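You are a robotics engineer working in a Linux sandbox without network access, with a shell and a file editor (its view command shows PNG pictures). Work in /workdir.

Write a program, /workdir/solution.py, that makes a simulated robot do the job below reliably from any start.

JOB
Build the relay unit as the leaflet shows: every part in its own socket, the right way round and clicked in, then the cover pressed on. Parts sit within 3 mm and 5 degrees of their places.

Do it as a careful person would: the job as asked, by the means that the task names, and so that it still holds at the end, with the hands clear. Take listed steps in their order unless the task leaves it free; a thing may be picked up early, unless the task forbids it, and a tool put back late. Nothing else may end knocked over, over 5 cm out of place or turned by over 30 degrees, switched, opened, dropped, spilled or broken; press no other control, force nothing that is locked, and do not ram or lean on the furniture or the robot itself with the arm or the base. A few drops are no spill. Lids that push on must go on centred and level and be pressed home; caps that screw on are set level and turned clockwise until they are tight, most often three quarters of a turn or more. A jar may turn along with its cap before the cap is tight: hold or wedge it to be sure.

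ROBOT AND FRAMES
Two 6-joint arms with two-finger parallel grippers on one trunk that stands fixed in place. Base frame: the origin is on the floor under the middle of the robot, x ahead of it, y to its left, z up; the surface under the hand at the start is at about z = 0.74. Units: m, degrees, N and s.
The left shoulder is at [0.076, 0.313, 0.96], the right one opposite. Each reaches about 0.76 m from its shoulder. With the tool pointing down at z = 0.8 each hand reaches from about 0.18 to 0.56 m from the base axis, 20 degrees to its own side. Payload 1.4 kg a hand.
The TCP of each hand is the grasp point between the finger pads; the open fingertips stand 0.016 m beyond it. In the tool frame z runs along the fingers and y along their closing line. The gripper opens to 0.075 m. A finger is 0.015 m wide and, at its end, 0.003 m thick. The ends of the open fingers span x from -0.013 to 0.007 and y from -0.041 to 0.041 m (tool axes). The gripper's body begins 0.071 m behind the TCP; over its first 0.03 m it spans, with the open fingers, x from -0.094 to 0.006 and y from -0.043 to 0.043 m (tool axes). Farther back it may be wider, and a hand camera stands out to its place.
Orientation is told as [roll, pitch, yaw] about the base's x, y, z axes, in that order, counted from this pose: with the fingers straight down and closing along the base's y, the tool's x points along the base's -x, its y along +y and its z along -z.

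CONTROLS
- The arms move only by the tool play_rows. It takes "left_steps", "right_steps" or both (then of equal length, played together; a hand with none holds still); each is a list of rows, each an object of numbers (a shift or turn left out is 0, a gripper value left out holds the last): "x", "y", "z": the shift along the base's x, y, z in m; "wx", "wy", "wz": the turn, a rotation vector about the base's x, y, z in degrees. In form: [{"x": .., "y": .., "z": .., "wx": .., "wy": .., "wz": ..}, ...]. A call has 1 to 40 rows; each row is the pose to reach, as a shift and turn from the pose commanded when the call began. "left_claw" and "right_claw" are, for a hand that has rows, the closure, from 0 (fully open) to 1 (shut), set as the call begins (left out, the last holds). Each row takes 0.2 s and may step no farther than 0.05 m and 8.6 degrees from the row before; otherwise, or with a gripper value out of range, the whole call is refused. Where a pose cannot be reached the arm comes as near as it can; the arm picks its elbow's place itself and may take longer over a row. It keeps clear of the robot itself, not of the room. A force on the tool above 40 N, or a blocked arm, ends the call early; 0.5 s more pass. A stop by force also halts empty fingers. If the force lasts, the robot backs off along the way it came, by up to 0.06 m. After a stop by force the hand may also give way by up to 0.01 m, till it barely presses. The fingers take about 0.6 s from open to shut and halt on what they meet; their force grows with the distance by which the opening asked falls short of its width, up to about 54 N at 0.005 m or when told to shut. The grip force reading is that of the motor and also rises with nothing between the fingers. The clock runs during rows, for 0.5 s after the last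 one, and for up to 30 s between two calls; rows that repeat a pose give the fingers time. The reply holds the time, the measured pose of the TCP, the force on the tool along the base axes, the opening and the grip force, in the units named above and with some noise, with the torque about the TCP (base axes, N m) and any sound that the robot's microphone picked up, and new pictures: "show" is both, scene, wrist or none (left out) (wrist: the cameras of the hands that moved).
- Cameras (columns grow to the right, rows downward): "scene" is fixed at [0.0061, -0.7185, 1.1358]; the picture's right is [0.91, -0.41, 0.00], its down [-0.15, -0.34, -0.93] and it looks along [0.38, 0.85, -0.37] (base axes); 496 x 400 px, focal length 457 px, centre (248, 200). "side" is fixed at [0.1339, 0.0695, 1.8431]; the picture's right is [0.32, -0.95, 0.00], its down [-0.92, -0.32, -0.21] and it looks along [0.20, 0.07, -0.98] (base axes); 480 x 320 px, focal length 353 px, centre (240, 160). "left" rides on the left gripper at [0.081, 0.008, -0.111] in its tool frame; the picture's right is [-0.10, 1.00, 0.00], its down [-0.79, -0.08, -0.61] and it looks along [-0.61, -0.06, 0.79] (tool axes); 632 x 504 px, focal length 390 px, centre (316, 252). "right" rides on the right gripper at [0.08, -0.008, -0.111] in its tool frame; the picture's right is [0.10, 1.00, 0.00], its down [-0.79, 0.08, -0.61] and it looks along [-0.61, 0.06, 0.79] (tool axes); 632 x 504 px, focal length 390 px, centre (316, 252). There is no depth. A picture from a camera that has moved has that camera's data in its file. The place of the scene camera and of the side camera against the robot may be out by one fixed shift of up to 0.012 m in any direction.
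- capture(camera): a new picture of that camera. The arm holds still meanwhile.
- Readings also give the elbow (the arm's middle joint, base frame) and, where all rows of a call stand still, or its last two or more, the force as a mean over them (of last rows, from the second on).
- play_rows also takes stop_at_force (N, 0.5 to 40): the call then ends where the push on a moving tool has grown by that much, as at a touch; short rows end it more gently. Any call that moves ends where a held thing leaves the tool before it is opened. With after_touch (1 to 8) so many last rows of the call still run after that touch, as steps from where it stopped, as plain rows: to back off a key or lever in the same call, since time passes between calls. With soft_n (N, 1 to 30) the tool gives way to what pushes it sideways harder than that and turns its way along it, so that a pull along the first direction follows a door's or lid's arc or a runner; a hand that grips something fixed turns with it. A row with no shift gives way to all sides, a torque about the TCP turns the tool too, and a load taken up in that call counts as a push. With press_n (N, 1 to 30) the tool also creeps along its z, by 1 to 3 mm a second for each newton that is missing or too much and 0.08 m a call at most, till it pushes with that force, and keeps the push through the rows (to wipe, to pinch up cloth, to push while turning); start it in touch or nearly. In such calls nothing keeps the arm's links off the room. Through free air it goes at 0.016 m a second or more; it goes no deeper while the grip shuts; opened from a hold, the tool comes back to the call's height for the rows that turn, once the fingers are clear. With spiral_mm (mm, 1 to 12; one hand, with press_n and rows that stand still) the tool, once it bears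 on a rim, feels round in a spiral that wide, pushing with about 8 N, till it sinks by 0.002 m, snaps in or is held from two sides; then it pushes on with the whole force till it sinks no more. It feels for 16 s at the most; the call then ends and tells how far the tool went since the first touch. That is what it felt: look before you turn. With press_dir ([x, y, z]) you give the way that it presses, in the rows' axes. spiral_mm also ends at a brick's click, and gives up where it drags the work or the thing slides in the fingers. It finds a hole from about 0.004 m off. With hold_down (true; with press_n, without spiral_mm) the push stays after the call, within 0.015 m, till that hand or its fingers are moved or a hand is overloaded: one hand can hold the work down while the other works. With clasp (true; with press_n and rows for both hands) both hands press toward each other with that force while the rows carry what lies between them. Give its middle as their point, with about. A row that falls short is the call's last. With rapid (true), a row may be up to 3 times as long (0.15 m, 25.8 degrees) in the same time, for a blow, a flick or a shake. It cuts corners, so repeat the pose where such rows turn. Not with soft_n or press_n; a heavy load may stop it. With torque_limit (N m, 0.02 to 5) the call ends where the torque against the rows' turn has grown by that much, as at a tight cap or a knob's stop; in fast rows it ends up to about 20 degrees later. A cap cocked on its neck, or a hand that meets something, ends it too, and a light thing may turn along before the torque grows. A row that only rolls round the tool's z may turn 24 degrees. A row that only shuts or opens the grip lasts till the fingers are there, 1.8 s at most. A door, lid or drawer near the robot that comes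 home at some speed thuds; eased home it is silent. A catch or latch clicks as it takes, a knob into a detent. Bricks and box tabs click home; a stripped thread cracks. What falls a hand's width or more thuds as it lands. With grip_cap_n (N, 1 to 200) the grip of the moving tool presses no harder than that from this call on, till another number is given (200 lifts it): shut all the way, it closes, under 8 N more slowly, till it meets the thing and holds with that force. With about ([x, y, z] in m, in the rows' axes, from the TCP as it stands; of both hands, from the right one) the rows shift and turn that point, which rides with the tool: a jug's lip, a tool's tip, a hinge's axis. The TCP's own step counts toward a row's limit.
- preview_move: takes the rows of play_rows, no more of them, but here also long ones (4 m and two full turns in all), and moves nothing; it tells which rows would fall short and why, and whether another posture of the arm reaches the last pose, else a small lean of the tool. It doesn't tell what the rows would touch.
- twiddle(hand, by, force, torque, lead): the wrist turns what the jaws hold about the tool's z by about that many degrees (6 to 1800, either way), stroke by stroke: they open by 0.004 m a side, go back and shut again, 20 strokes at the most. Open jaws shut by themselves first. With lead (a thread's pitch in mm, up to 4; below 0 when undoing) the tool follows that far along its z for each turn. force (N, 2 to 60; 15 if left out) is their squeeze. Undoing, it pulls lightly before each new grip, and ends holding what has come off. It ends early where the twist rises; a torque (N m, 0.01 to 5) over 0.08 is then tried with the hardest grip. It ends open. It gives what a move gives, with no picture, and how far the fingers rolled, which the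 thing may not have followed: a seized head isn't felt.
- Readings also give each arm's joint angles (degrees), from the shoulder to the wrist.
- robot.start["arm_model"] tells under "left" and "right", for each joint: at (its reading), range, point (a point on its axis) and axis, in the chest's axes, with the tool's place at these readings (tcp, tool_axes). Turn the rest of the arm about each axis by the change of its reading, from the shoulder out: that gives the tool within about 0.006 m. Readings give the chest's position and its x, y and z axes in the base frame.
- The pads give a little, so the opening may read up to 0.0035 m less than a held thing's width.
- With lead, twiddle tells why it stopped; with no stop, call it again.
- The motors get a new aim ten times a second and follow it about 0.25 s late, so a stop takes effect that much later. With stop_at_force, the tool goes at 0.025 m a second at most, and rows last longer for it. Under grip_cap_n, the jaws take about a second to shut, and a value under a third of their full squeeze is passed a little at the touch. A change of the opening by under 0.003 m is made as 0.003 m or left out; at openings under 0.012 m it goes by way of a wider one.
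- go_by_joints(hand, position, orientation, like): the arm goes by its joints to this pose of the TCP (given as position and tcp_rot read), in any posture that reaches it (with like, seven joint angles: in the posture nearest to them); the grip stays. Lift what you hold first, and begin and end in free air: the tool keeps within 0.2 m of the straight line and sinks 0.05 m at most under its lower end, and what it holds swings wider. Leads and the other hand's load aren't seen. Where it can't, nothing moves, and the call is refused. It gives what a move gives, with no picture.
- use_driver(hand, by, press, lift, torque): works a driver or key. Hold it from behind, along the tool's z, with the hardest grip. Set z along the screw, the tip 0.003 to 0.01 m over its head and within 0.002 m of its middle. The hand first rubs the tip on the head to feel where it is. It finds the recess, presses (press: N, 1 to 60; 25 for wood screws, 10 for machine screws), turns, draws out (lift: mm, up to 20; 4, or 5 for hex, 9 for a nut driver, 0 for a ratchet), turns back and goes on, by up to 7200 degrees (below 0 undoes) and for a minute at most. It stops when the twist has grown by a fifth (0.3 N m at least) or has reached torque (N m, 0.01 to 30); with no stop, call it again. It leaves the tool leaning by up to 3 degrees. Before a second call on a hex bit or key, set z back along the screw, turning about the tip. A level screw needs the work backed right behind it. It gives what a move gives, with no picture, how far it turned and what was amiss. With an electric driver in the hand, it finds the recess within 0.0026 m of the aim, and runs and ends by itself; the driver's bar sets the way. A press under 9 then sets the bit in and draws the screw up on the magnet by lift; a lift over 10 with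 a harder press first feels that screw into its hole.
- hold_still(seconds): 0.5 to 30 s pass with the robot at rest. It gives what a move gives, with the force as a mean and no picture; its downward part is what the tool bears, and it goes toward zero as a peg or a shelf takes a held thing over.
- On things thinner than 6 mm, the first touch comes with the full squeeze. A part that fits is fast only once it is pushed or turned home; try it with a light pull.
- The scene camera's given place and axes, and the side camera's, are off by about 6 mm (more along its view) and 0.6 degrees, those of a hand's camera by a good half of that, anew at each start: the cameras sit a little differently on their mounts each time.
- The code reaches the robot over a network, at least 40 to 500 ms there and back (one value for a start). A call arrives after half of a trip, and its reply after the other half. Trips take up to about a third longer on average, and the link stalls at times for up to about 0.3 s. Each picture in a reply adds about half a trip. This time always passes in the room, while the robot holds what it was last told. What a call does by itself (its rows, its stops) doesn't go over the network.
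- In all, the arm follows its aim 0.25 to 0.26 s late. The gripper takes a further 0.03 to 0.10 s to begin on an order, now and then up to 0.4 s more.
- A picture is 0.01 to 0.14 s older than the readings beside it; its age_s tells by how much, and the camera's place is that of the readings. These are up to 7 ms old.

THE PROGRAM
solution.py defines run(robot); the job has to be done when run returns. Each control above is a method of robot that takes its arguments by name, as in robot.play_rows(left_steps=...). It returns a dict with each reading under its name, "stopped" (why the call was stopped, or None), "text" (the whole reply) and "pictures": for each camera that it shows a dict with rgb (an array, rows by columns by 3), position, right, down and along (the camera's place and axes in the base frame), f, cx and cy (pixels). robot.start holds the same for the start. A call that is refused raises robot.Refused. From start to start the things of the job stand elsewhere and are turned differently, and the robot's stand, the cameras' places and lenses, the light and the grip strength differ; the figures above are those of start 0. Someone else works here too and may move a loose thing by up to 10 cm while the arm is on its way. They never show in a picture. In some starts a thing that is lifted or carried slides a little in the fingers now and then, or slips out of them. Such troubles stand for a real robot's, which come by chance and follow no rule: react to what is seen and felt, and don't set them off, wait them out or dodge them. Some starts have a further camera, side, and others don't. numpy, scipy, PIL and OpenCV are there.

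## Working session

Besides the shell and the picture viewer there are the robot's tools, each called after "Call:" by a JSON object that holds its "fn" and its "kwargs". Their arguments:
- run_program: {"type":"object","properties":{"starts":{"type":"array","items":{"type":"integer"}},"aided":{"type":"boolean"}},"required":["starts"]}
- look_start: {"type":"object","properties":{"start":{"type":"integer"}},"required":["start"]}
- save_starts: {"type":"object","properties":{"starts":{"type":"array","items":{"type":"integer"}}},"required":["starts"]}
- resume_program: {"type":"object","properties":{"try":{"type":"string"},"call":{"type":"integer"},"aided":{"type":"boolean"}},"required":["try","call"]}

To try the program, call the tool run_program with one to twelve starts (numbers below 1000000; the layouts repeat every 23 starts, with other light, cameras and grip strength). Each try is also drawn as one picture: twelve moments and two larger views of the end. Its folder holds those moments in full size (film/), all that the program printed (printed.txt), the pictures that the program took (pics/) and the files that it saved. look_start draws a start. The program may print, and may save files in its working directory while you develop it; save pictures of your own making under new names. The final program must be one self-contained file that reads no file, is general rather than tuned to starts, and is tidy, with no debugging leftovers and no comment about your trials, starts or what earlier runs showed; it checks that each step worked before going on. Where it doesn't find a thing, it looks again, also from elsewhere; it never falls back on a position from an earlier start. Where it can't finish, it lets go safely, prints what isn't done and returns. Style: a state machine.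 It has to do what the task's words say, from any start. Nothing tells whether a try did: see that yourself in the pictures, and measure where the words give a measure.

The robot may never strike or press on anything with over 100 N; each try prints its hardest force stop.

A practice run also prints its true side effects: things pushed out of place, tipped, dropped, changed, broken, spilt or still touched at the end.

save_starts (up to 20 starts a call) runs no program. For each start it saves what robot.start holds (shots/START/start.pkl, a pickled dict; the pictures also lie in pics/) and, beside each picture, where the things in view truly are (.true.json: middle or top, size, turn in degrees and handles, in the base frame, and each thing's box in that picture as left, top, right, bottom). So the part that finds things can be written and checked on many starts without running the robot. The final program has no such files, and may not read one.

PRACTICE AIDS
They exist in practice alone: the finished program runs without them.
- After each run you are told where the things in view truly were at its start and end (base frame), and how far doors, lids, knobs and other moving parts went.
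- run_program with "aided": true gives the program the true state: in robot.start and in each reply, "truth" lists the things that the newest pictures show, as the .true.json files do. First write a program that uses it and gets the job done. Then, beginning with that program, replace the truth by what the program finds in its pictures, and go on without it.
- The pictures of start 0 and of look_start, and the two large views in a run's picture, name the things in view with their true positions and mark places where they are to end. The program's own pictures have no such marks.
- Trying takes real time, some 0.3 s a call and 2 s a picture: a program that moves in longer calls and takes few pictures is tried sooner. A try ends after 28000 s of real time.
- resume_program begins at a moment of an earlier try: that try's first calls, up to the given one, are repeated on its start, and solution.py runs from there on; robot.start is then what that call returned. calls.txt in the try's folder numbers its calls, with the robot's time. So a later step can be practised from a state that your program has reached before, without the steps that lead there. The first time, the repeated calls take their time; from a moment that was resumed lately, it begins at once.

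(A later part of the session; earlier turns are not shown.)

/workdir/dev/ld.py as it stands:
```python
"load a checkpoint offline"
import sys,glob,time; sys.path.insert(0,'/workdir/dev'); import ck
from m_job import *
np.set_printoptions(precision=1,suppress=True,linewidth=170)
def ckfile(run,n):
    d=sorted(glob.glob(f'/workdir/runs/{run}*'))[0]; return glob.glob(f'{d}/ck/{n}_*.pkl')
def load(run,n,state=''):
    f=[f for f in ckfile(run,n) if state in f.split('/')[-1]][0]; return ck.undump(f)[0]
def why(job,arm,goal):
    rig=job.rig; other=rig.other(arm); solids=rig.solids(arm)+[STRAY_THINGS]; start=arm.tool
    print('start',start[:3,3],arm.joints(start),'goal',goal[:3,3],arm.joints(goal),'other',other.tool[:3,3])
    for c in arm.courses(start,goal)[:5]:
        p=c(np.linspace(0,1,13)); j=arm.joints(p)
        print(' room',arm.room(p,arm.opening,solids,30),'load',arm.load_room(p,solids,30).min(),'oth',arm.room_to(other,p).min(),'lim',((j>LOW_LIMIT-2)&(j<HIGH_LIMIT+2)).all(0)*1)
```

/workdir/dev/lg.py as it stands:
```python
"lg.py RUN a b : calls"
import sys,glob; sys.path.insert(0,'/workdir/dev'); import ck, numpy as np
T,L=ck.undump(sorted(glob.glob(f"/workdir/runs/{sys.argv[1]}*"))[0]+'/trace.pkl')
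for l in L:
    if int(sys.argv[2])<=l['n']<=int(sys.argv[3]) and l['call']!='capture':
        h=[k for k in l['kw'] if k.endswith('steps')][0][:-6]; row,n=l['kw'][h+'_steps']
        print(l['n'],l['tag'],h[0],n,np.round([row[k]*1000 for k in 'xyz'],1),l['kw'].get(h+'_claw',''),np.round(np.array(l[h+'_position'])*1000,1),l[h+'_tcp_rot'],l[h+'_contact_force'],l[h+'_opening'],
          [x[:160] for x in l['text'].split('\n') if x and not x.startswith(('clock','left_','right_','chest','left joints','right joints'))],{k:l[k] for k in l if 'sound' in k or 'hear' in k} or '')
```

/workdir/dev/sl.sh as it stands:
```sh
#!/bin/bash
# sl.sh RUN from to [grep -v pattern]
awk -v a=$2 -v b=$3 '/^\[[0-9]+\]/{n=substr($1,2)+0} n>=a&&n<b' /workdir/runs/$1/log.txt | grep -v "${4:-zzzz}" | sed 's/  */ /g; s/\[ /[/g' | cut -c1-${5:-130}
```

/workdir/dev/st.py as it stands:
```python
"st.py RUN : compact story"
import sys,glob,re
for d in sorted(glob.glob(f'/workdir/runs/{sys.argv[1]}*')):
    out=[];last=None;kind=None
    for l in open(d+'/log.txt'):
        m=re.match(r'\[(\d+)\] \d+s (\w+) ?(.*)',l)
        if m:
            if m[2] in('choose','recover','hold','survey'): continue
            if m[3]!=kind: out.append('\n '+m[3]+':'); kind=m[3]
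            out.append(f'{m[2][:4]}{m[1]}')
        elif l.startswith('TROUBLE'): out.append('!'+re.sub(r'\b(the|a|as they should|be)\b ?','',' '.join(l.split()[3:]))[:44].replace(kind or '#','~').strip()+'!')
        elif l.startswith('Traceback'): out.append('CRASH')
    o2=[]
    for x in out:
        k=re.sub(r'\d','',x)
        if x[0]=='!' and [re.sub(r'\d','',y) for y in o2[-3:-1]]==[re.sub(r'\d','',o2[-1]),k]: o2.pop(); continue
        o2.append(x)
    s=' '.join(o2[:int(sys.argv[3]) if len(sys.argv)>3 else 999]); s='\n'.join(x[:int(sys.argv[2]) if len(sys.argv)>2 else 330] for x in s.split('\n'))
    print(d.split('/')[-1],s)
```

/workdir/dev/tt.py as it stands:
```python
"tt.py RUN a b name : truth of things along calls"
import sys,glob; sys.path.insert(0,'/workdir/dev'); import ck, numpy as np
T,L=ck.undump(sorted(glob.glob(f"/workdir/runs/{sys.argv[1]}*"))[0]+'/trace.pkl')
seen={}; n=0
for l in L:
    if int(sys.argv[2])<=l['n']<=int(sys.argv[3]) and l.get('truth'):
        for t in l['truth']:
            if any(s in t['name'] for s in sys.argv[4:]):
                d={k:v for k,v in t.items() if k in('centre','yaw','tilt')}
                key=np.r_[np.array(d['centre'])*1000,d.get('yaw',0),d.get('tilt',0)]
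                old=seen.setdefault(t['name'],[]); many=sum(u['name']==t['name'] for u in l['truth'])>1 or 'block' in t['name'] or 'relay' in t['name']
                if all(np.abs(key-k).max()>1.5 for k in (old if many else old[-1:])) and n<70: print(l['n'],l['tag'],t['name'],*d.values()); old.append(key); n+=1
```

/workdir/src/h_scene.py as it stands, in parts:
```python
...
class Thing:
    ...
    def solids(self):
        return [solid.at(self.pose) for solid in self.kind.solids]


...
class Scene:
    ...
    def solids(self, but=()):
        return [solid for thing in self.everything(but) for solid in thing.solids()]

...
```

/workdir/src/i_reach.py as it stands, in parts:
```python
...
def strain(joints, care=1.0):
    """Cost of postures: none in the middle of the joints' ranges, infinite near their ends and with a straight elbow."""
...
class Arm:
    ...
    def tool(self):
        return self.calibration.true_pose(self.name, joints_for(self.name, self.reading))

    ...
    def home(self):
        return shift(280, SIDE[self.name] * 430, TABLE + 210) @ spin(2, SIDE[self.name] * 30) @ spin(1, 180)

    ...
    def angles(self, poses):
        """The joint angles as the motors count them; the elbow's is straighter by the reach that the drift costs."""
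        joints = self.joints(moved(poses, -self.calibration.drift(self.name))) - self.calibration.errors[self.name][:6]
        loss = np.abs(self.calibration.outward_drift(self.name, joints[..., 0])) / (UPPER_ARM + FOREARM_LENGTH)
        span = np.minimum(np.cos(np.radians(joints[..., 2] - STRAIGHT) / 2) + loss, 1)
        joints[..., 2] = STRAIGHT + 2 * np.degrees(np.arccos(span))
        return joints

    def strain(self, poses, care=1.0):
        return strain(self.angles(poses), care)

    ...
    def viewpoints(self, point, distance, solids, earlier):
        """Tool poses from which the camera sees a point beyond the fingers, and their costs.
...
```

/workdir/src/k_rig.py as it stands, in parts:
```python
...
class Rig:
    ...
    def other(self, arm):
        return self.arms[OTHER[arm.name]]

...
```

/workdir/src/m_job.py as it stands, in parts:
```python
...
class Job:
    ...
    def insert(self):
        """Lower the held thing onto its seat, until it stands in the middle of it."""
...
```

Call:
{"fn": "run_program", "kwargs": {"starts": [208,210,211,212,213,214,215,216,217,218,219,221], "aided": true}}

```text
start 208: the program ran to its end; ended at 1870 s after 1058 calls; force stops 0; side effects: none; picture: runs/047_start208/film.png
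truly, at the start (base frame, m): relay board middle [0.343, 0.224, 0.769], turned -97.0 degrees; orange relay middle [0.404, 0.448, 0.746], turned 36.0 degrees; red fuse middle [0.582, -0.049, 0.742], turned -61.0 degrees; terminal block middle [0.577, -0.273, 0.748], turned -138.0 degrees; blue relay middle [0.498, 0.286, 0.763], turned -94.0 degrees; yellow fuse middle [0.489, -0.355, 0.75], turned -113.0 degrees; terminal block middle [0.433, -0.249, 0.755], turned -74.0 degrees; blue relay middle [0.536, 0.236, 0.754], turned 93.0 degrees; blue fuse middle [0.476, -0.154, 0.747], turned 52.0 degrees; terminal block middle [0.329, -0.071, 0.748], turned 83.0 degrees; orange relay middle [0.501, 0.334, 0.763], turned -94.0 degrees; green fuse middle [0.572, 0.055, 0.742], turned -80.0 degrees; terminal block middle [0.573, -0.317, 0.747], turned -44.0 degrees; radio module middle [0.57, 0.32, 0.756], turned 79.0 degrees; heat sink middle [0.57, 0.156, 0.75], turned 109.0 degrees; clear cover middle [0.304, -0.269, 0.763], turned -115.0 degrees
truly, at the end (base frame, m): relay board middle [0.433, 0.0, 0.775], turned -90.0 degrees; red fuse middle [0.472, 0.072, 0.775], turned 90.0 degrees; terminal block middle [0.391, -0.072, 0.775], turned -91.0 degrees; blue relay middle [0.433, 0.041, 0.78], turned -90.0 degrees; terminal block middle [0.391, 0.072, 0.775], turned -90.0 degrees; blue relay middle [0.433, -0.041, 0.78], turned -90.0 degrees; blue fuse middle [0.472, -0.041, 0.775], turned -90.0 degrees; terminal block middle [0.391, 0.041, 0.775], turned -90.0 degrees; orange relay middle [0.433, 0.072, 0.78], turned -90.0 degrees; green fuse middle [0.472, -0.072, 0.775], turned 90.0 degrees; terminal block middle [0.391, -0.041, 0.775], turned -91.0 degrees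; radio module middle [0.472, 0.0, 0.773], turned -90.0 degrees; heat sink middle [0.392, 0.0, 0.775], turned 89.0 degrees; clear cover middle [0.433, 0.0, 0.787], turned -90.0 degrees; board rest middle [0.331, 0.248, 0.748], turned -75.0 degrees; fuse holder middle [0.493, -0.267, 0.747], turned -95.0 degrees
calls 1058 troubles 3 left 0 1546s

start 210: the program ran to its end; ended at 1790 s after 978 calls; force stops 0; side effects: none; picture: runs/047_start210/film.png
truly, at the start (base frame, m): relay board middle [0.265, 0.336, 0.769], turned 94.0 degrees; orange relay middle [0.416, 0.473, 0.753], turned -173.0 degrees; red fuse middle [0.349, -0.029, 0.747], turned 48.0 degrees; terminal block middle [0.313, 0.174, 0.747], turned -17.0 degrees; blue relay middle [0.514, 0.346, 0.754], turned -177.0 degrees; yellow fuse middle [0.553, -0.3, 0.75], turned 126.0 degrees; terminal block middle [0.463, -0.058, 0.747], turned -170.0 degrees; blue relay middle [0.493, 0.288, 0.754], turned -35.0 degrees; blue fuse middle [0.511, -0.243, 0.75], turned -66.0 degrees; terminal block middle [0.627, -0.233, 0.747], turned -22.0 degrees; orange relay middle [0.428, 0.419, 0.754], turned 174.0 degrees; green fuse middle [0.654, -0.181, 0.742], turned -144.0 degrees; terminal block middle [0.576, 0.062, 0.747], turned 124.0 degrees; radio module middle [0.555, 0.433, 0.756], turned -11.0 degrees; heat sink middle [0.483, 0.496, 0.754], turned 107.0 degrees; clear cover middle [0.327, -0.183, 0.763], turned 114.0 degrees
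truly, at the end (base frame, m): relay board middle [0.433, 0.1, 0.775], turned -90.0 degrees; orange relay middle [0.433, 0.028, 0.78], turned -90.0 degrees; red fuse middle [0.471, 0.172, 0.775], turned -90.0 degrees; terminal block middle [0.391, 0.141, 0.775], turned -90.0 degrees; blue relay middle [0.433, 0.059, 0.78], turned -90.0 degrees; yellow fuse middle [0.472, 0.141, 0.775], turned 89.0 degrees; terminal block middle [0.39, 0.172, 0.775], turned -90.0 degrees; blue relay middle [0.433, 0.141, 0.78], turned -90.0 degrees; blue fuse middle [0.472, 0.059, 0.775], turned 90.0 degrees; terminal block middle [0.391, 0.028, 0.775], turned -90.0 degrees; orange relay middle [0.432, 0.172, 0.78], turned -90.0 degrees; green fuse middle [0.472, 0.028, 0.775], turned 90.0 degrees; terminal block middle [0.391, 0.059, 0.775], turned -90.0 degrees; radio module middle [0.472, 0.1, 0.773], turned -90.0 degrees; heat sink middle [0.392, 0.1, 0.775], turned 90.0 degrees; clear cover middle [0.433, 0.1, 0.787], turned 90.0 degrees
calls 978 troubles 2 left 0 1530s

start 211: the program ran to its end; ended at 1732 s after 919 calls; force stops 0; side effects: none; picture: runs/047_start211/film.png
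truly, at the start (base frame, m): relay board middle [0.362, 0.248, 0.767], turned 170.0 degrees; orange relay middle [0.541, 0.41, 0.746], turned 64.0 degrees; red fuse middle [0.529, -0.237, 0.75], turned 171.0 degrees; terminal block middle [0.605, 0.134, 0.747], turned 2.0 degrees; blue relay middle [0.53, 0.217, 0.754], turned -45.0 degrees; yellow fuse middle [0.385, -0.126, 0.742], turned 104.0 degrees; terminal block middle [0.545, -0.307, 0.755], turned -78.0 degrees; blue relay middle [0.49, 0.2, 0.763], turned -92.0 degrees; blue fuse middle [0.597, -0.165, 0.75], turned -116.0 degrees; terminal block middle [0.721, -0.311, 0.747], turned -144.0 degrees; orange relay middle [0.661, 0.353, 0.746], turned -144.0 degrees; green fuse middle [0.766, -0.232, 0.742], turned -88.0 degrees; terminal block middle [0.446, -0.27, 0.747], turned -106.0 degrees; radio module middle [0.602, 0.216, 0.751], turned -69.0 degrees; heat sink middle [0.451, 0.139, 0.75], turned 175.0 degrees; clear cover middle [0.339, -0.297, 0.763], turned -86.0 degrees
truly, at the end (base frame, m): relay board middle [0.483, 0.0, 0.775], turned -90.0 degrees; orange relay middle [0.483, 0.072, 0.78], turned -90.0 degrees; red fuse middle [0.522, 0.072, 0.775], turned 90.0 degrees; terminal block middle [0.441, -0.041, 0.775], turned -90.0 degrees; blue relay middle [0.483, -0.041, 0.78], turned -90.0 degrees; yellow fuse middle [0.522, 0.041, 0.775], turned 90.0 degrees; terminal block middle [0.441, 0.041, 0.775], turned -90.0 degrees; blue relay middle [0.483, 0.041, 0.78], turned -90.0 degrees; blue fuse middle [0.522, -0.041, 0.775], turned 90.0 degrees; terminal block middle [0.441, -0.072, 0.775], turned -90.0 degrees; orange relay middle [0.483, -0.072, 0.78], turned -90.0 degrees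; green fuse middle [0.522, -0.072, 0.775], turned 90.0 degrees; terminal block middle [0.441, 0.072, 0.775], turned -90.0 degrees; radio module middle [0.522, 0.0, 0.773], turned -89.0 degrees; heat sink middle [0.442, 0.0, 0.775], turned 90.0 degrees; clear cover middle [0.483, 0.0, 0.787], turned 90.0 degrees
calls 919 troubles 0 left 0 1385s

start 212: the program ran to its end; ended at 1872 s after 1110 calls; force stops 0; side effects: none; picture: runs/047_start212/film.png
truly, at the start (base frame, m): relay board middle [0.335, 0.208, 0.769], turned -74.0 degrees; orange relay middle [0.484, 0.343, 0.752], turned 85.0 degrees; red fuse middle [0.351, -0.159, 0.742], turned 127.0 degrees; terminal block middle [0.601, -0.092, 0.747], turned -107.0 degrees; blue relay middle [0.461, 0.207, 0.752], turned 175.0 degrees; yellow fuse middle [0.306, -0.144, 0.742], turned -47.0 degrees; terminal block middle [0.638, -0.063, 0.747], turned -30.0 degrees; blue relay middle [0.538, 0.109, 0.751], turned -88.0 degrees; blue fuse middle [0.538, -0.348, 0.75], turned 85.0 degrees; terminal block middle [0.713, -0.294, 0.747], turned 102.0 degrees; orange relay middle [0.51, 0.252, 0.763], turned -94.0 degrees; green fuse middle [0.611, -0.488, 0.742], turned -154.0 degrees; terminal block middle [0.426, -0.194, 0.747], turned -21.0 degrees; radio module middle [0.581, 0.135, 0.756], turned -100.0 degrees; heat sink middle [0.664, 0.252, 0.75], turned -99.0 degrees; clear cover middle [0.359, -0.432, 0.763], turned 0.0 degrees
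truly, at the end (base frame, m): relay board middle [0.483, -0.049, 0.775], turned -90.0 degrees; orange relay middle [0.483, -0.121, 0.78], turned -89.0 degrees; red fuse middle [0.522, 0.023, 0.775], turned 90.0 degrees; terminal block middle [0.441, -0.008, 0.775], turned -90.0 degrees; blue relay middle [0.483, -0.009, 0.78], turned -90.0 degrees; yellow fuse middle [0.522, -0.008, 0.775], turned 91.0 degrees; terminal block middle [0.441, -0.09, 0.775], turned -90.0 degrees; blue relay middle [0.483, -0.09, 0.78], turned -89.0 degrees; blue fuse middle [0.522, -0.09, 0.775], turned -90.0 degrees; terminal block middle [0.441, -0.121, 0.775], turned -90.0 degrees; orange relay middle [0.483, 0.023, 0.78], turned -90.0 degrees; green fuse middle [0.522, -0.121, 0.775], turned 91.0 degrees; terminal block middle [0.441, 0.023, 0.775], turned -90.0 degrees; radio module middle [0.522, -0.049, 0.773], turned -90.0 degrees; heat sink middle [0.442, -0.049, 0.775], turned -91.0 degrees; clear cover middle [0.483, -0.05, 0.787], turned 90.0 degrees
hand_over: the hands did not meet
hand_over: the hands did not meet
calls 1110 troubles 2 left 0 1526s

start 213: the program ran to its end; ended at 2219 s after 1028 calls; force stops 0; side effects: none; picture: runs/047_start213/film.png
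truly, at the start (base frame, m): relay board middle [0.333, 0.174, 0.769], turned 113.0 degrees; orange relay middle [0.478, 0.283, 0.753], turned -180.0 degrees; red fuse middle [0.561, -0.26, 0.75], turned -166.0 degrees; terminal block middle [0.422, -0.229, 0.747], turned -91.0 degrees; blue relay middle [0.479, 0.187, 0.753], turned -180.0 degrees; yellow fuse middle [0.464, -0.408, 0.742], turned -122.0 degrees; terminal block middle [0.565, -0.483, 0.747], turned 79.0 degrees; blue relay middle [0.563, 0.146, 0.754], turned -93.0 degrees; blue fuse middle [0.572, -0.363, 0.75], turned 77.0 degrees; terminal block middle [0.33, -0.181, 0.747], turned 64.0 degrees; orange relay middle [0.64, 0.223, 0.746], turned 65.0 degrees; green fuse middle [0.623, -0.433, 0.742], turned 159.0 degrees; terminal block middle [0.545, -0.409, 0.755], turned -134.0 degrees; radio module middle [0.628, 0.261, 0.749], turned -180.0 degrees; heat sink middle [0.588, 0.082, 0.75], turned -48.0 degrees; clear cover middle [0.363, -0.363, 0.763], turned -94.0 degrees
truly, at the end (base frame, m): relay board middle [0.483, -0.05, 0.775], turned -90.0 degrees; orange relay middle [0.484, 0.022, 0.78], turned -90.0 degrees; red fuse middle [0.523, 0.022, 0.775], turned 90.0 degrees; terminal block middle [0.441, -0.09, 0.775], turned -90.0 degrees; blue relay middle [0.483, -0.009, 0.78], turned -90.0 degrees; yellow fuse middle [0.522, -0.009, 0.775], turned -90.0 degrees; terminal block middle [0.441, -0.121, 0.775], turned -90.0 degrees; blue relay middle [0.483, -0.091, 0.78], turned -91.0 degrees; blue fuse middle [0.522, -0.091, 0.775], turned 90.0 degrees; terminal block middle [0.441, -0.008, 0.775], turned -89.0 degrees; orange relay middle [0.483, -0.122, 0.78], turned -90.0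 degrees; green fuse middle [0.522, -0.122, 0.775], turned -90.0 degrees; terminal block middle [0.442, 0.023, 0.775], turned -89.0 degrees; radio module middle [0.522, -0.05, 0.773], turned -90.0 degrees; heat sink middle [0.442, -0.049, 0.775], turned -91.0 degrees; clear cover middle [0.483, -0.05, 0.787], turned 90.0 degrees
calls 1028 troubles 0 left 0 1558s

start 214: the program ran to its end; ended at 2112 s after 1130 calls; force stops 0; side effects: none; picture: runs/047_start214/film.png
truly, at the start (base frame, m): relay board middle [0.418, 0.469, 0.766], turned -81.0 degrees; orange relay middle [0.637, 0.463, 0.754], turned 126.0 degrees; red fuse middle [0.429, 0.104, 0.742], turned -70.0 degrees; terminal block middle [0.394, -0.061, 0.747], turned -88.0 degrees; blue relay middle [0.57, 0.341, 0.763], turned -90.0 degrees; yellow fuse middle [0.632, 0.041, 0.742], turned 111.0 degrees; terminal block middle [0.342, -0.081, 0.747], turned 46.0 degrees; blue relay middle [0.559, 0.256, 0.754], turned -90.0 degrees; blue fuse middle [0.795, -0.233, 0.742], turned -108.0 degrees; terminal block middle [0.408, -0.008, 0.747], turned 115.0 degrees; orange relay middle [0.753, 0.395, 0.746], turned 65.0 degrees; green fuse middle [0.704, -0.09, 0.742], turned -140.0 degrees; terminal block middle [0.701, 0.083, 0.747], turned 60.0 degrees; radio module middle [0.662, 0.527, 0.748], turned 53.0 degrees; heat sink middle [0.347, 0.139, 0.75], turned -84.0 degrees; clear cover middle [0.414, -0.262, 0.763], turned 81.0 degrees
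truly, at the end (base frame, m): relay board middle [0.533, 0.1, 0.775], turned -90.0 degrees; orange relay middle [0.533, 0.172, 0.78], turned -91.0 degrees; red fuse middle [0.572, 0.172, 0.775], turned -91.0 degrees; terminal block middle [0.394, -0.061, 0.747], turned -88.0 degrees; blue relay middle [0.533, 0.141, 0.78], turned -90.0 degrees; yellow fuse middle [0.345, 0.011, 0.742], turned 44.0 degrees; terminal block middle [0.342, -0.081, 0.747], turned 46.0 degrees; blue relay middle [0.533, 0.059, 0.78], turned -91.0 degrees; blue fuse middle [0.795, -0.233, 0.742], turned -108.0 degrees; terminal block middle [0.449, -0.079, 0.747], turned 115.0 degrees; orange relay middle [0.532, 0.028, 0.78], turned -90.0 degrees; green fuse middle [0.704, -0.09, 0.742], turned -140.0 degrees; terminal block middle [0.701, 0.083, 0.747], turned 60.0 degrees; radio module middle [0.662, 0.527, 0.748], turned 53.0 degrees; heat sink middle [0.347, 0.139, 0.75], turned -84.0 degrees; clear cover middle [0.414, -0.262, 0.763], turned 81.0 degrees
calls 1130 troubles 0 left 10 1511s

start 215: the program ran to its end; ended at 1955 s after 1047 calls; force stops 0; side effects: none; picture: runs/047_start215/film.png
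truly, at the start (base frame, m): relay board middle [0.313, 0.434, 0.768], turned 101.0 degrees; orange relay middle [0.439, 0.442, 0.746], turned -68.0 degrees; red fuse middle [0.304, 0.107, 0.742], turned 26.0 degrees; terminal block middle [0.44, -0.188, 0.755], turned -16.0 degrees; blue relay middle [0.497, 0.321, 0.754], turned 149.0 degrees; yellow fuse middle [0.583, -0.016, 0.742], turned -148.0 degrees; terminal block middle [0.307, -0.07, 0.747], turned 139.0 degrees; blue relay middle [0.587, 0.116, 0.746], turned -113.0 degrees; blue fuse middle [0.349, -0.078, 0.749], turned 142.0 degrees; terminal block middle [0.333, 0.013, 0.747], turned -147.0 degrees; orange relay middle [0.714, 0.319, 0.746], turned -8.0 degrees; green fuse middle [0.519, -0.371, 0.742], turned 85.0 degrees; terminal block middle [0.617, -0.261, 0.747], turned 44.0 degrees; radio module middle [0.598, 0.312, 0.748], turned 117.0 degrees; heat sink middle [0.472, 0.179, 0.755], turned 81.0 degrees; clear cover middle [0.311, -0.272, 0.763], turned -112.0 degrees
truly, at the end (base frame, m): relay board middle [0.432, 0.049, 0.775], turned -90.0 degrees; orange relay middle [0.432, 0.121, 0.781], turned -90.0 degrees; red fuse middle [0.471, 0.121, 0.775], turned -90.0 degrees; blue relay middle [0.432, 0.09, 0.78], turned -90.0 degrees; yellow fuse middle [0.471, 0.09, 0.775], turned 90.0 degrees; terminal block middle [0.39, 0.09, 0.775], turned -90.0 degrees; blue relay middle [0.432, 0.008, 0.78], turned -91.0 degrees; terminal block middle [0.39, 0.008, 0.775], turned -88.0 degrees; orange relay middle [0.432, -0.023, 0.78], turned -90.0 degrees; terminal block middle [0.39, -0.023, 0.775], turned -89.0 degrees; radio module middle [0.471, 0.049, 0.773], turned -90.0 degrees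; heat sink middle [0.391, 0.049, 0.775], turned 89.0 degrees; clear cover middle [0.433, 0.05, 0.787], turned -90.0 degrees; board rest middle [0.297, 0.36, 0.748], turned -90.0 degrees; relay holder middle [0.498, 0.315, 0.746], turned -90.0 degrees; fuse holder middle [0.498, -0.215, 0.747], turned -90.0 degrees
calls 1047 troubles 3 left 0 1616s

start 216: the program ran to its end; ended at 2583 s after 1363 calls; force stops 0; side effects: none; picture: runs/047_start216/film.png
truly, at the start (base frame, m): relay board middle [0.36, 0.32, 0.766], turned 175.0 degrees; orange relay middle [0.756, 0.422, 0.746], turned 103.0 degrees; red fuse middle [0.747, -0.31, 0.742], turned 60.0 degrees; terminal block middle [0.357, -0.067, 0.747], turned 33.0 degrees; blue relay middle [0.612, 0.296, 0.754], turned 166.0 degrees; yellow fuse middle [0.396, -0.13, 0.742], turned 127.0 degrees; terminal block middle [0.545, -0.253, 0.755], turned 90.0 degrees; blue relay middle [0.639, 0.219, 0.754], turned -158.0 degrees; blue fuse middle [0.702, -0.244, 0.742], turned 72.0 degrees; terminal block middle [0.673, -0.348, 0.747], turned 169.0 degrees; orange relay middle [0.516, 0.323, 0.751], turned 161.0 degrees; green fuse middle [0.534, -0.173, 0.75], turned -134.0 degrees; terminal block middle [0.521, -0.095, 0.748], turned 170.0 degrees; radio module middle [0.687, 0.337, 0.748], turned -170.0 degrees; heat sink middle [0.362, 0.15, 0.75], turned 163.0 degrees; clear cover middle [0.383, -0.301, 0.763], turned -79.0 degrees
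truly, at the end (base frame, m): relay board middle [0.532, 0.05, 0.775], turned -90.0 degrees; orange relay middle [0.532, -0.021, 0.78], turned -90.0 degrees; red fuse middle [0.571, 0.122, 0.775], turned 90.0 degrees; terminal block middle [0.49, 0.122, 0.775], turned -90.0 degrees; blue relay middle [0.532, 0.091, 0.78], turned -90.0 degrees; yellow fuse middle [0.571, 0.091, 0.775], turned -90.0 degrees; terminal block middle [0.49, 0.009, 0.775], turned -90.0 degrees; blue relay middle [0.532, 0.01, 0.78], turned -91.0 degrees; blue fuse middle [0.571, 0.009, 0.775], turned -92.0 degrees; terminal block middle [0.49, -0.022, 0.775], turned -91.0 degrees; orange relay middle [0.532, 0.122, 0.78], turned -90.0 degrees; green fuse middle [0.571, -0.022, 0.775], turned 90.0 degrees; terminal block middle [0.49, 0.091, 0.775], turned -90.0 degrees; radio module middle [0.571, 0.05, 0.773], turned -90.0 degrees; heat sink middle [0.491, 0.05, 0.775], turned -90.0 degrees; clear cover middle [0.533, 0.05, 0.787], turned 90.0 degrees
hand_over: the fingers did not close on the terminal block as they should
calls 1363 troubles 0 left 0 1829s

start 217: the program ran to its end; ended at 2135 s after 1145 calls; force stops 0; side effects: none; picture: runs/047_start217/film.png
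truly, at the start (base frame, m): relay board middle [0.401, 0.278, 0.766], turned -13.0 degrees; orange relay middle [0.64, 0.474, 0.746], turned 176.0 degrees; red fuse middle [0.399, 0.026, 0.742], turned -114.0 degrees; terminal block middle [0.335, 0.094, 0.747], turned 11.0 degrees; blue relay middle [0.57, 0.291, 0.763], turned -90.0 degrees; yellow fuse middle [0.357, -0.014, 0.742], turned -83.0 degrees; terminal block middle [0.624, -0.104, 0.755], turned 61.0 degrees; blue relay middle [0.671, 0.165, 0.746], turned -28.0 degrees; blue fuse middle [0.516, -0.214, 0.742], turned 168.0 degrees; terminal block middle [0.438, -0.002, 0.748], turned 104.0 degrees; orange relay middle [0.623, 0.326, 0.754], turned -89.0 degrees; green fuse middle [0.563, -0.218, 0.746], turned -122.0 degrees; terminal block middle [0.772, -0.342, 0.747], turned -22.0 degrees; radio module middle [0.669, 0.059, 0.748], turned 172.0 degrees; heat sink middle [0.761, 0.358, 0.75], turned 145.0 degrees; clear cover middle [0.429, -0.345, 0.763], turned -91.0 degrees
truly, at the end (base frame, m): relay board middle [0.533, 0.049, 0.775], turned -90.0 degrees; orange relay middle [0.533, -0.023, 0.78], turned -89.0 degrees; red fuse middle [0.572, 0.121, 0.775], turned -90.0 degrees; terminal block middle [0.491, 0.09, 0.775], turned -89.0 degrees; blue relay middle [0.533, 0.09, 0.78], turned -90.0 degrees; yellow fuse middle [0.572, 0.09, 0.775], turned -90.0 degrees; terminal block middle [0.491, 0.008, 0.775], turned -90.0 degrees; blue relay middle [0.533, 0.008, 0.78], turned -90.0 degrees; blue fuse middle [0.572, 0.008, 0.775], turned -91.0 degrees; terminal block middle [0.491, 0.121, 0.775], turned -90.0 degrees; orange relay middle [0.533, 0.121, 0.78], turned -90.0 degrees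; green fuse middle [0.572, -0.023, 0.775], turned -88.0 degrees; terminal block middle [0.491, -0.023, 0.775], turned -91.0 degrees; radio module middle [0.572, 0.049, 0.773], turned -89.0 degrees; heat sink middle [0.492, 0.049, 0.775], turned -90.0 degrees; clear cover middle [0.533, 0.05, 0.787], turned 90.0 degrees
hand_over: the blue fuse does not look to the other hand as it should
hand_over: the blue fuse does not look to the other hand as it should
calls 1145 troubles 0 left 0 1614s

start 218: the program ran to its end; ended at 673 s after 406 calls; force stops 0; side effects: none; picture: runs/047_start218/film.png
truly, at the start (base frame, m): relay board middle [0.326, 0.154, 0.765], turned 91.0 degrees; orange relay middle [0.742, 0.327, 0.746], turned -168.0 degrees; red fuse middle [0.59, -0.182, 0.742], turned -21.0 degrees; terminal block middle [0.361, -0.083, 0.747], turned 61.0 degrees; blue relay middle [0.645, 0.139, 0.746], turned -169.0 degrees; yellow fuse middle [0.619, -0.259, 0.75], turned 59.0 degrees; terminal block middle [0.714, -0.292, 0.747], turned 28.0 degrees; blue relay middle [0.588, 0.098, 0.751], turned -90.0 degrees; blue fuse middle [0.478, -0.361, 0.742], turned -149.0 degrees; terminal block middle [0.557, -0.276, 0.755], turned 33.0 degrees; orange relay middle [0.688, 0.235, 0.746], turned 133.0 degrees; green fuse middle [0.586, -0.126, 0.742], turned -61.0 degrees; terminal block middle [0.394, -0.434, 0.747], turned 159.0 degrees; radio module middle [0.506, 0.332, 0.751], turned 48.0 degrees; heat sink middle [0.298, -0.068, 0.75], turned 30.0 degrees; clear cover middle [0.36, -0.288, 0.763], turned 82.0 degrees
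truly, at the end (base frame, m): relay board middle [0.483, -0.051, 0.775], turned -90.0 degrees; orange relay middle [0.483, -0.123, 0.78], turned -90.0 degrees; red fuse middle [0.311, 0.014, 0.742], turned 142.0 degrees; terminal block middle [0.361, -0.083, 0.747], turned 61.0 degrees; blue relay middle [0.483, -0.092, 0.78], turned -90.0 degrees; yellow fuse middle [0.619, -0.259, 0.75], turned 59.0 degrees; terminal block middle [0.714, -0.292, 0.747], turned 28.0 degrees; blue relay middle [0.483, -0.01, 0.78], turned -91.0 degrees; blue fuse middle [0.478, -0.361, 0.742], turned -149.0 degrees; terminal block middle [0.566, -0.276, 0.755], turned 34.0 degrees; orange relay middle [0.483, 0.021, 0.78], turned -91.0 degrees; green fuse middle [0.586, -0.126, 0.742], turned -61.0 degrees; terminal block middle [0.394, -0.434, 0.747], turned 159.0 degrees; radio module middle [0.506, 0.332, 0.751], turned 48.0 degrees; heat sink middle [0.298, -0.068, 0.75], turned 30.0 degrees; clear cover middle [0.36, -0.288, 0.763], turned 82.0 degrees
calls 406 troubles 26 left 11 598s

start 219: the program ran to its end; ended at 1631 s after 1006 calls; force stops 0; side effects: none; picture: runs/047_start219/film.png
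truly, at the start (base frame, m): relay board middle [0.247, 0.501, 0.768], turned 117.0 degrees; orange relay middle [0.518, 0.605, 0.746], turned 86.0 degrees; red fuse middle [0.545, -0.283, 0.742], turned -104.0 degrees; terminal block middle [0.411, -0.287, 0.747], turned -76.0 degrees; blue relay middle [0.557, 0.413, 0.754], turned -34.0 degrees; yellow fuse middle [0.325, -0.264, 0.742], turned -80.0 degrees; terminal block middle [0.616, -0.145, 0.747], turned 139.0 degrees; blue relay middle [0.317, 0.255, 0.746], turned 168.0 degrees; blue fuse middle [0.508, -0.034, 0.75], turned -106.0 degrees; terminal block middle [0.232, -0.153, 0.747], turned -6.0 degrees; orange relay middle [0.465, 0.556, 0.746], turned 42.0 degrees; green fuse middle [0.303, 0.124, 0.742], turned 65.0 degrees; terminal block middle [0.456, 0.018, 0.747], turned 168.0 degrees; radio module middle [0.433, 0.47, 0.756], turned 157.0 degrees; heat sink middle [0.619, 0.459, 0.75], turned 49.0 degrees; clear cover middle [0.325, -0.126, 0.763], turned -87.0 degrees
truly, at the end (base frame, m): relay board middle [0.434, 0.15, 0.775], turned -90.0 degrees; orange relay middle [0.434, 0.078, 0.78], turned -91.0 degrees; terminal block middle [0.392, 0.222, 0.775], turned -89.0 degrees; blue relay middle [0.433, 0.109, 0.78], turned -90.0 degrees; yellow fuse middle [0.473, 0.191, 0.775], turned 90.0 degrees; terminal block middle [0.392, 0.191, 0.775], turned -90.0 degrees; blue relay middle [0.434, 0.191, 0.78], turned -90.0 degrees; blue fuse middle [0.473, 0.109, 0.775], turned 90.0 degrees; terminal block middle [0.392, 0.078, 0.775], turned -90.0 degrees; orange relay middle [0.434, 0.222, 0.78], turned -90.0 degrees; terminal block middle [0.392, 0.109, 0.775], turned -90.0 degrees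; radio module middle [0.473, 0.15, 0.773], turned -90.0 degrees; heat sink middle [0.393, 0.15, 0.775], turned -90.0 degrees; clear cover middle [0.433, 0.15, 0.787], turned -90.0 degrees; board rest middle [0.303, 0.465, 0.748], turned -78.0 degrees; relay holder middle [0.498, 0.415, 0.746], turned -90.0 degrees
hand_over: the left arm was stopped: out of reach
hand_over: the fingers did not close on the terminal block as they should
calls 1006 troubles 0 left 0 1396s

start 221: the program ran to its end; ended at 2307 s after 1129 calls; force stops 0; side effects: none; picture: runs/047_start221/film.png
truly, at the start (base frame, m): relay board middle [0.31, 0.359, 0.769], turned -98.0 degrees; orange relay middle [0.563, 0.464, 0.754], turned 89.0 degrees; red fuse middle [0.466, -0.263, 0.742], turned -158.0 degrees; terminal block middle [0.71, -0.225, 0.747], turned 45.0 degrees; blue relay middle [0.468, 0.333, 0.753], turned 179.0 degrees; yellow fuse middle [0.301, 0.077, 0.742], turned 109.0 degrees; terminal block middle [0.359, -0.032, 0.747], turned -127.0 degrees; blue relay middle [0.462, 0.29, 0.752], turned 179.0 degrees; blue fuse middle [0.676, -0.331, 0.742], turned -16.0 degrees; terminal block middle [0.642, -0.06, 0.747], turned -36.0 degrees; orange relay middle [0.478, 0.409, 0.754], turned -171.0 degrees; green fuse middle [0.377, 0.09, 0.742], turned -130.0 degrees; terminal block middle [0.636, -0.02, 0.747], turned 159.0 degrees; radio module middle [0.608, 0.213, 0.748], turned -65.0 degrees; heat sink middle [0.32, 0.144, 0.75], turned -96.0 degrees; clear cover middle [0.367, -0.142, 0.763], turned -178.0 degrees
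truly, at the end (base frame, m): relay board middle [0.483, 0.05, 0.775], turned -90.0 degrees; orange relay middle [0.483, -0.022, 0.78], turned -91.0 degrees; red fuse middle [0.522, 0.122, 0.775], turned -91.0 degrees; terminal block middle [0.441, 0.091, 0.775], turned -91.0 degrees; blue relay middle [0.483, 0.091, 0.78], turned -90.0 degrees; yellow fuse middle [0.522, 0.091, 0.775], turned 90.0 degrees; terminal block middle [0.441, 0.122, 0.775], turned -90.0 degrees; blue relay middle [0.483, 0.009, 0.78], turned -90.0 degrees; blue fuse middle [0.522, 0.009, 0.775], turned -90.0 degrees; terminal block middle [0.441, 0.009, 0.775], turned -90.0 degrees; orange relay middle [0.483, 0.122, 0.78], turned -90.0 degrees; green fuse middle [0.522, -0.022, 0.775], turned -91.0 degrees; terminal block middle [0.441, -0.022, 0.775], turned -90.0 degrees; radio module middle [0.522, 0.05, 0.773], turned -91.0 degrees; heat sink middle [0.442, 0.05, 0.775], turned -90.0 degrees; clear cover middle [0.483, 0.05, 0.787], turned 90.0 degrees
calls 1129 troubles 2 left 0 1685s
```

```bash
cd /workdir; python dev/st.py 047_start214 1500 | tail -3; python dev/st.py 047_start218 700 | tail -2; for s in 208 210 212 215 221; do grep TROUBLE runs/047_start$s/log.txt | cut -c1-170; done
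```

```text
 orange relay: insp241 pick245 drag245 insp255 sear257 insp259 pick263 drag263 insp273 pick275 drag275 insp285 pick289 drag289 insp299 pick303 hand318 inse337 push353 rele356 
 red fuse: insp359 pick361 put_375 sear379 insp382 pick391 hand403 inse425 push445 rele448 
 yellow fuse: insp451 pick456 drag456 insp467 pick471 drag471 insp481 pick485 put_498 sear502 insp510 pick512 hand523 put_554 sear558 insp561 pick567 hand578 put_597 sear601 insp604 pick610 put_622 sear626 insp629 pick635 hand644 put_666 sear670 insp673 pick679 hand690 put_712 sear716 insp719 pick728 put_741 sear745 insp748 pick751 hand763 put_782 sear786 insp789 pick795 put_807 sear811 insp814 pick817 hand829 put_851 sear855 insp858 pick864 put_874 sear878 insp881 pick884 hand896 put_915 sear919 insp922 pick931 put_942 sear946 insp949 pick955 hand966 put_985 sear989 insp992 pick998 hand1007 put_1029 sear1033 insp1036 pick1045 put_1056 sear1060 insp1063 pick1069 hand1080 put_1099 sear1103 insp1106 pick1112 put_1124 fini1128
 orange relay: insp308 pick311 drag311 insp321 pick325 hand338 inse363 push379 rele382 
 red fuse: insp385 pick389 put_400 sear404 insp406 !no hand can see spot!
TROUBLE 389 pick the fingers did not close on the blue fuse as they should
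TROUBLE 937 push the radio module did not go in
TROUBLE 978 push the radio module did not go in
TROUBLE 67 release the board does not lie in the nest
TROUBLE 943 insert the left arm was stopped: stopped in row 5 (left hand): the held thing left the tool; the commanded pose is now the measured one
TROUBLE 76 release the board does not lie in the nest
    TROUBLE 505 meeting the hands did not meet
    TROUBLE 553 meeting the hands did not meet
TROUBLE 850 pick the fingers did not close on the terminal block as they should
TROUBLE 69 release the board does not lie in the nest
TROUBLE 860 pick the heat sink is not where it was
TROUBLE 997 push the radio module did not go in
TROUBLE 436 push the red fuse did not go in
TROUBLE 892 pick the fingers did not close on the terminal block as they should
```

```bash
cd /workdir; dev/sl.sh 047_start218 400 410 'meet' 170 | head -20; dev/sl.sh 047_start214 510 670 'close in|thing |choose|search' 150 | cut -c1-110 | head -120
```

```text
[400] 583s put_aside red fuse
[404] 588s choose red fuse
[404] 588s search red fuse
[406] 597s choose red fuse
[406] 597s inspect red fuse
TROUBLE 406 inspect no hand can see the spot
[406] 597s recover red fuse
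[406] 597s choose red fuse
[406] 597s inspect red fuse
TROUBLE 406 inspect no hand can see the spot
[406] 597s recover red fuse
[406] 597s choose red fuse
[406] 597s inspect red fuse
TROUBLE 406 inspect no hand can see the spot
[406] 597s recover red fuse
[406] 597s choose red fuse
[406] 597s inspect red fuse
TROUBLE 406 inspect no hand can see the spot
[406] 597s recover red fuse
[406] 597s choose red fuse
[510] 789s choose yellow fuse
[510] 789s inspect yellow fuse
 first 288.30 0.88 [0. 1. -0.] [395.7 -125. 742.3]
[512] 796s pick yellow fuse
 plan right hand over 9.69 tilt 0.00 grasp 1.66 18.80 0.00
 thing yellow fuse 0.89 [0.2 0.1 -0.1 0.9 0.2 -0.1]
 thing yellow fuse 0.87 [-0. -0.1 -1.1 1.4 0. 0. ]
 close in 14 [-2. -0.9 -2.5] 2.17 0.25
 thing yellow fuse 0.85 [0.1 0. -0.2 1.6 0.3 0. ]
 close in 14 [-0.2 0. -0.7] 0.20 0.53
 down [0.5 -0. -0.3] 2.50
 gripped 17.30 of 18.80 off [0.3 -0.4 0.3 0.1 0. -0.1]
[522] 803s hold yellow fuse
 held 0.84 [0.1 -0.2 -1.7 -0.1 3. 0.1]
 plan right hand over 7.40 3.20
[523] 803s hand_over yellow fuse
 meet l False 268 0.67 [2.6 -1.3 -0.9]
 meet r False 40 0.88 [0. -0.5 -2.5]
 meet r True 106 0.84 [0. 0. 0.5]
 meet l True 54 0.89 [-3. 0.7 -1.8]
 meet l False 299 0.67 [0. -0.3 -0.5]
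 meet r False 104 0.87 [-0. 0.7 -5.1]
 meet r True 107 0.84 [-0.1 -0.4 2.7]
 meet l True 57 0.89 [-1.1 0.1 -0.4]
 close in 22 [-0. 0.2 -3.1] 2.42 1.57
 meet l False 317 0.68 [0.5 -0. -0.8]
 meet r False 107 0.89 [-0.1 0.8 -4.4]
 meet r True 106 0.85 [-0.1 -0.3 2.6]
 meet l True 59 0.90 [-0.9 0.2 -0.3]
 close in 22 [-0.7 0.1 -1.1] 1.00 0.85
 meet l False 327 0.68 [-1.7 0.6 -4.9]
 meet r False 175 0.86 [0.3 0.2 -2.2]
 meet r True 59 0.88 [-0.1 -0.3 1.6]
 meet l True 52 0.78 [4.9 -1.8 3.7]
 close in 0 [0.2 1.3 -4. ] 3.78 5.04
 meet l False 328 0.67 [-0.2 0.5 -3.7]
 meet r False 225 0.85 [-0.3 -0.4 5.1]
 meet r True 64 0.86 [0.2 0.3 -1.8]
 meet l True 51 0.73 [1.2 -0.3 0.6]
 close in 0 [-0.8 1.5 -0.2] 1.49 0.92
 meet l False 324 0.65 [-0.2 0.3 -3. ]
 meet r False 217 0.83 [-0.5 -0.9 4.5]
 meet r True 65 0.87 [0.2 0.2 -2. ]
 meet l True 68 0.72 [-3.8 0.6 -0.5]
 close in 0 [-1. 0. 4.6] 3.63 2.26
 meet l False 333 0.64 [0.5 0.7 -4. ]
 meet r False 213 0.85 [-0.4 -1.4 4.8]
 meet r True 58 0.90 [0. -0.3 1.8]
 meet l True 64 0.76 [-1.2 0.1 0.4]
 close in 0 [1.4 -0. 2.6] 2.22 0.72
 meet l False 331 0.66 [-0.5 0.2 -3.3]
 meet r False 201 0.84 [-0.5 -1. 4.6]
 meet r True 65 0.88 [-0.1 -0.3 2. ]
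 meet l True 56 0.81 [-0.4 -0.1 1. ]
 close in 0 [0.4 -0.4 0.9] 0.97 0.27
 gripped 3.80 of 4.80 off [0.2 0.9 0.4 -0.1 -0.2 -0. ]
[553] 827s hold yellow fuse
 held 0.72 [1.6 -0.1 -3.3 -0.1 -0. 0.1]
 plan left None inf 3.20
[554] 828s put_aside yellow fuse
[558] 830s choose yellow fuse
[558] 830s search yellow fuse
[561] 841s choose yellow fuse
[561] 841s inspect yellow fuse
 first 24.53 0.82 [0. 1. -0.] [347.4 3.1 742.3]
 review 481.54 0.87 [0. 1. -0.]
[567] 853s pick yellow fuse
 plan right hand over 9.70 tilt 0.00 grasp 1.66 18.80 0.00
 thing yellow fuse 0.79 [0.7 -0.1 -0.6 1.8 0. 0. ]
 thing yellow fuse 0.87 [-0.5 -0.1 0.1 1.9 0. -0.2]
 close in 14 [-1.3 -0.4 -2. ] 1.35 0.07
 thing yellow fuse 0.87 [-0.5 -0.2 -0.5 2. 0.3 -0.1]
 close in 14 [-0.8 0.2 -0.7] 0.82 0.29
 down [0.1 0.2 -1. ] 2.50
 gripped 17.30 of 18.80 off [-0.2 0. 1. 0. -0.2 0.2]
[577] 860s hold yellow fuse
 held 0.86 [0.9 -0.1 -1.8 0. 1.1 -0.2]
 plan right hand over 7.34 3.20
[578] 862s hand_over yellow fuse
 meet l False 270 0.69 [2.8 -1.5 -0.5]
 meet r False 39 0.87 [-0.1 -1.1 -2.7]
 meet r True 106 0.85 [-0. -0. 1.5]
 meet l True 54 0.91 [-2.4 0.5 -1.3]
 meet l False 300 0.68 [0.1 -0.3 -1.1]
 meet r False 103 0.87 [0. 0.5 -3.8]
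 meet r True 106 0.84 [-0.1 -0.4 3.1]
 meet l True 43 0.90 [-1. 0.1 -0.3]
 close in 22 [-0.9 0.2 -4.3] 3.28 1.57
 meet l False 312 0.68 [0.2 0.3 -1.1]
 meet r False 113 0.88 [0.1 0.4 -2.5]
 meet r True 107 0.85 [-0. -0.3 2.9]
 meet l True 46 0.89 [-0.8 0.2 -0.6]
 close in 22 [0.3 -0.3 0.6] 0.71 0.22
 meet l False 331 0.66 [-0.2 0. -0.7]
 meet r False 164 0.87 [0.5 0. -0.5]
 meet r True 63 0.86 [0. -0.3 2.2]
 meet l True 48 0.71 [-0.5 0.3 0.3]
 close in 0 [-0.4 0.3 -0.9] 0.89 1.14
 gripped 3.80 of 4.80 off [-0.2 -1.2 -0.5 -1.1 0.2 -0.3]
[596] 877s hold yellow fuse
 held 0.85 [0.9 0. -1.2 -0.1 -0. 0.1]
 plan left None inf 3.20
[597] 878s put_aside yellow fuse
[601] 882s choose yellow fuse
[601] 882s search yellow fuse
[604] 891s choose yellow fuse
[604] 891s inspect yellow fuse
 first 63.40 0.87 [-0. 1. 0.] [349. 7.7 742.2]
 review 440.06 0.80 [-0. 1. 0.]
[610] 903s pick yellow fuse
 plan left move 31.64 tilt 0.00 grasp 0.81 18.80 0.00
 thing yellow fuse 0.81 [-0.6 -0.6 0.1 -0.7 0.5 0.2]
 thing yellow fuse 0.81 [0.4 -0.4 0.4 -1.2 -0.2 0.4]
 close in 14 [-1.3 1.7 -2.3] 2.18 0.48
 thing yellow fuse 0.79 [-0.3 -0.5 -0. -0.8 0.3 0.5]
 close in 14 [-0.7 0.5 -0.9] 0.89 0.19
 down [0.3 -0.8 -1.3] 2.50
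 gripped 17.30 of 18.80 off [0.4 -0.8 1.3 -0. -0.1 0.1]
[621] 921s hold yellow fuse
 held 0.67 [1.4 -0. -2.9 0.1 0.8 -0.1]
```

```bash
cd /workdir; cat > /tmp/a.py <<'E'
import sys; sys.path.insert(0,'/workdir/dev')
from ld import *
job=load('047_start218',406,'inspect'); sc=job.scene; rig=job.rig
print(job.thing.middle, job.thing.kind.name)
for a in job.arms.values(): print(a.name,a.tool[:3,3],a.angles(a.tool),a.strain(a.tool), a.home[:3,3], a.strain(a.home,0.5))
print(LOW_LIMIT,HIGH_LIMIT)
for a in job.arms.values():
    o=rig.other(a)
    poses,costs=a.viewpoints(job.thing.middle,170,FURNITURE+sc.solids(),[])
    print(a.name,len(poses),np.sort(costs)[:4])
E
python /tmp/a.py; python dev/tt.py 047_start218 400 406 "red fuse"; python dev/lg.py 047_start218 398 407
```

```text
[ 819.6 -206.7  809.4] red fuse
left [279.8 431.  950.5] [ 31.4   6.6 104.1  68.1  -0.1   0.1] 0.00011724808003091134 [280. 430. 950.] 2.482609602464824e-05
right [ 687.8 -204.   925.8] [ 4.1 55.  45.5 36.7  1.1 90.2] 0.8579740293908696 [ 280. -430.  950.] 0.09048455569698426
[-148.  -88.    2.  -88.  -88. -118.] [148. 118. 175.  88.  88. 118.]
left 0 []
right 0 []
400 hold red fuse [0.588, -0.184, 0.764] -13.0 93
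401 put_aside red fuse [0.313, 0.016, 0.803] 141.0 62
402 put_aside red fuse [0.315, 0.018, 0.745] 141.0 62
403 put_aside red fuse [0.311, 0.014, 0.742] 142.0 90
398 pick r 1 [0. 0. 0.] 1.0 [ 592.8 -187.7  760.5] [-2.8, 31.8, -104.4] [-0.8, -0.3, 2.7] 0.0174 [] 
399 pick r 6 [ 0.5 -7.3 35.2]  [ 590.1 -193.8  781.4] [-3.8, 31.7, -105.1] [0.3, 0.4, -1.1] 0.0174 [] 
401 put_aside r 25 [-278.8  205.7   33.1]  [311.2  10.  822.6] [2.4, 1.6, 50.4] [-0.8, -0.6, 0.5] 0.0174 [] 
402 put_aside r 15 [ -0.3   1.4 -64.1]  [312.4  12.7 764.7] [2.1, 1.5, 50.5] [-1.4, -1.3, 4.0] 0.0174 [] 
403 put_aside r 1 [0. 0. 0.] 0.4826666666666667 [312.2  12.8 765.9] [2.2, 1.6, 50.5] [-1.7, -1.7, 0.7] 0.0384 [] 
404 put_aside r 8 [ 1.5  0.4 54.5]  [312.3  12.  806.3] [2.2, 2.1, 50.5] [0.9, -0.5, -0.8] 0.0384 [] 
405 search r 23 [ 379.5 -218.4  106.4]  [ 693.  -206.   923.5] [38.9, 1.0, -85.3] [-2.8, 0.1, -0.6] 0.0384 [] 
```

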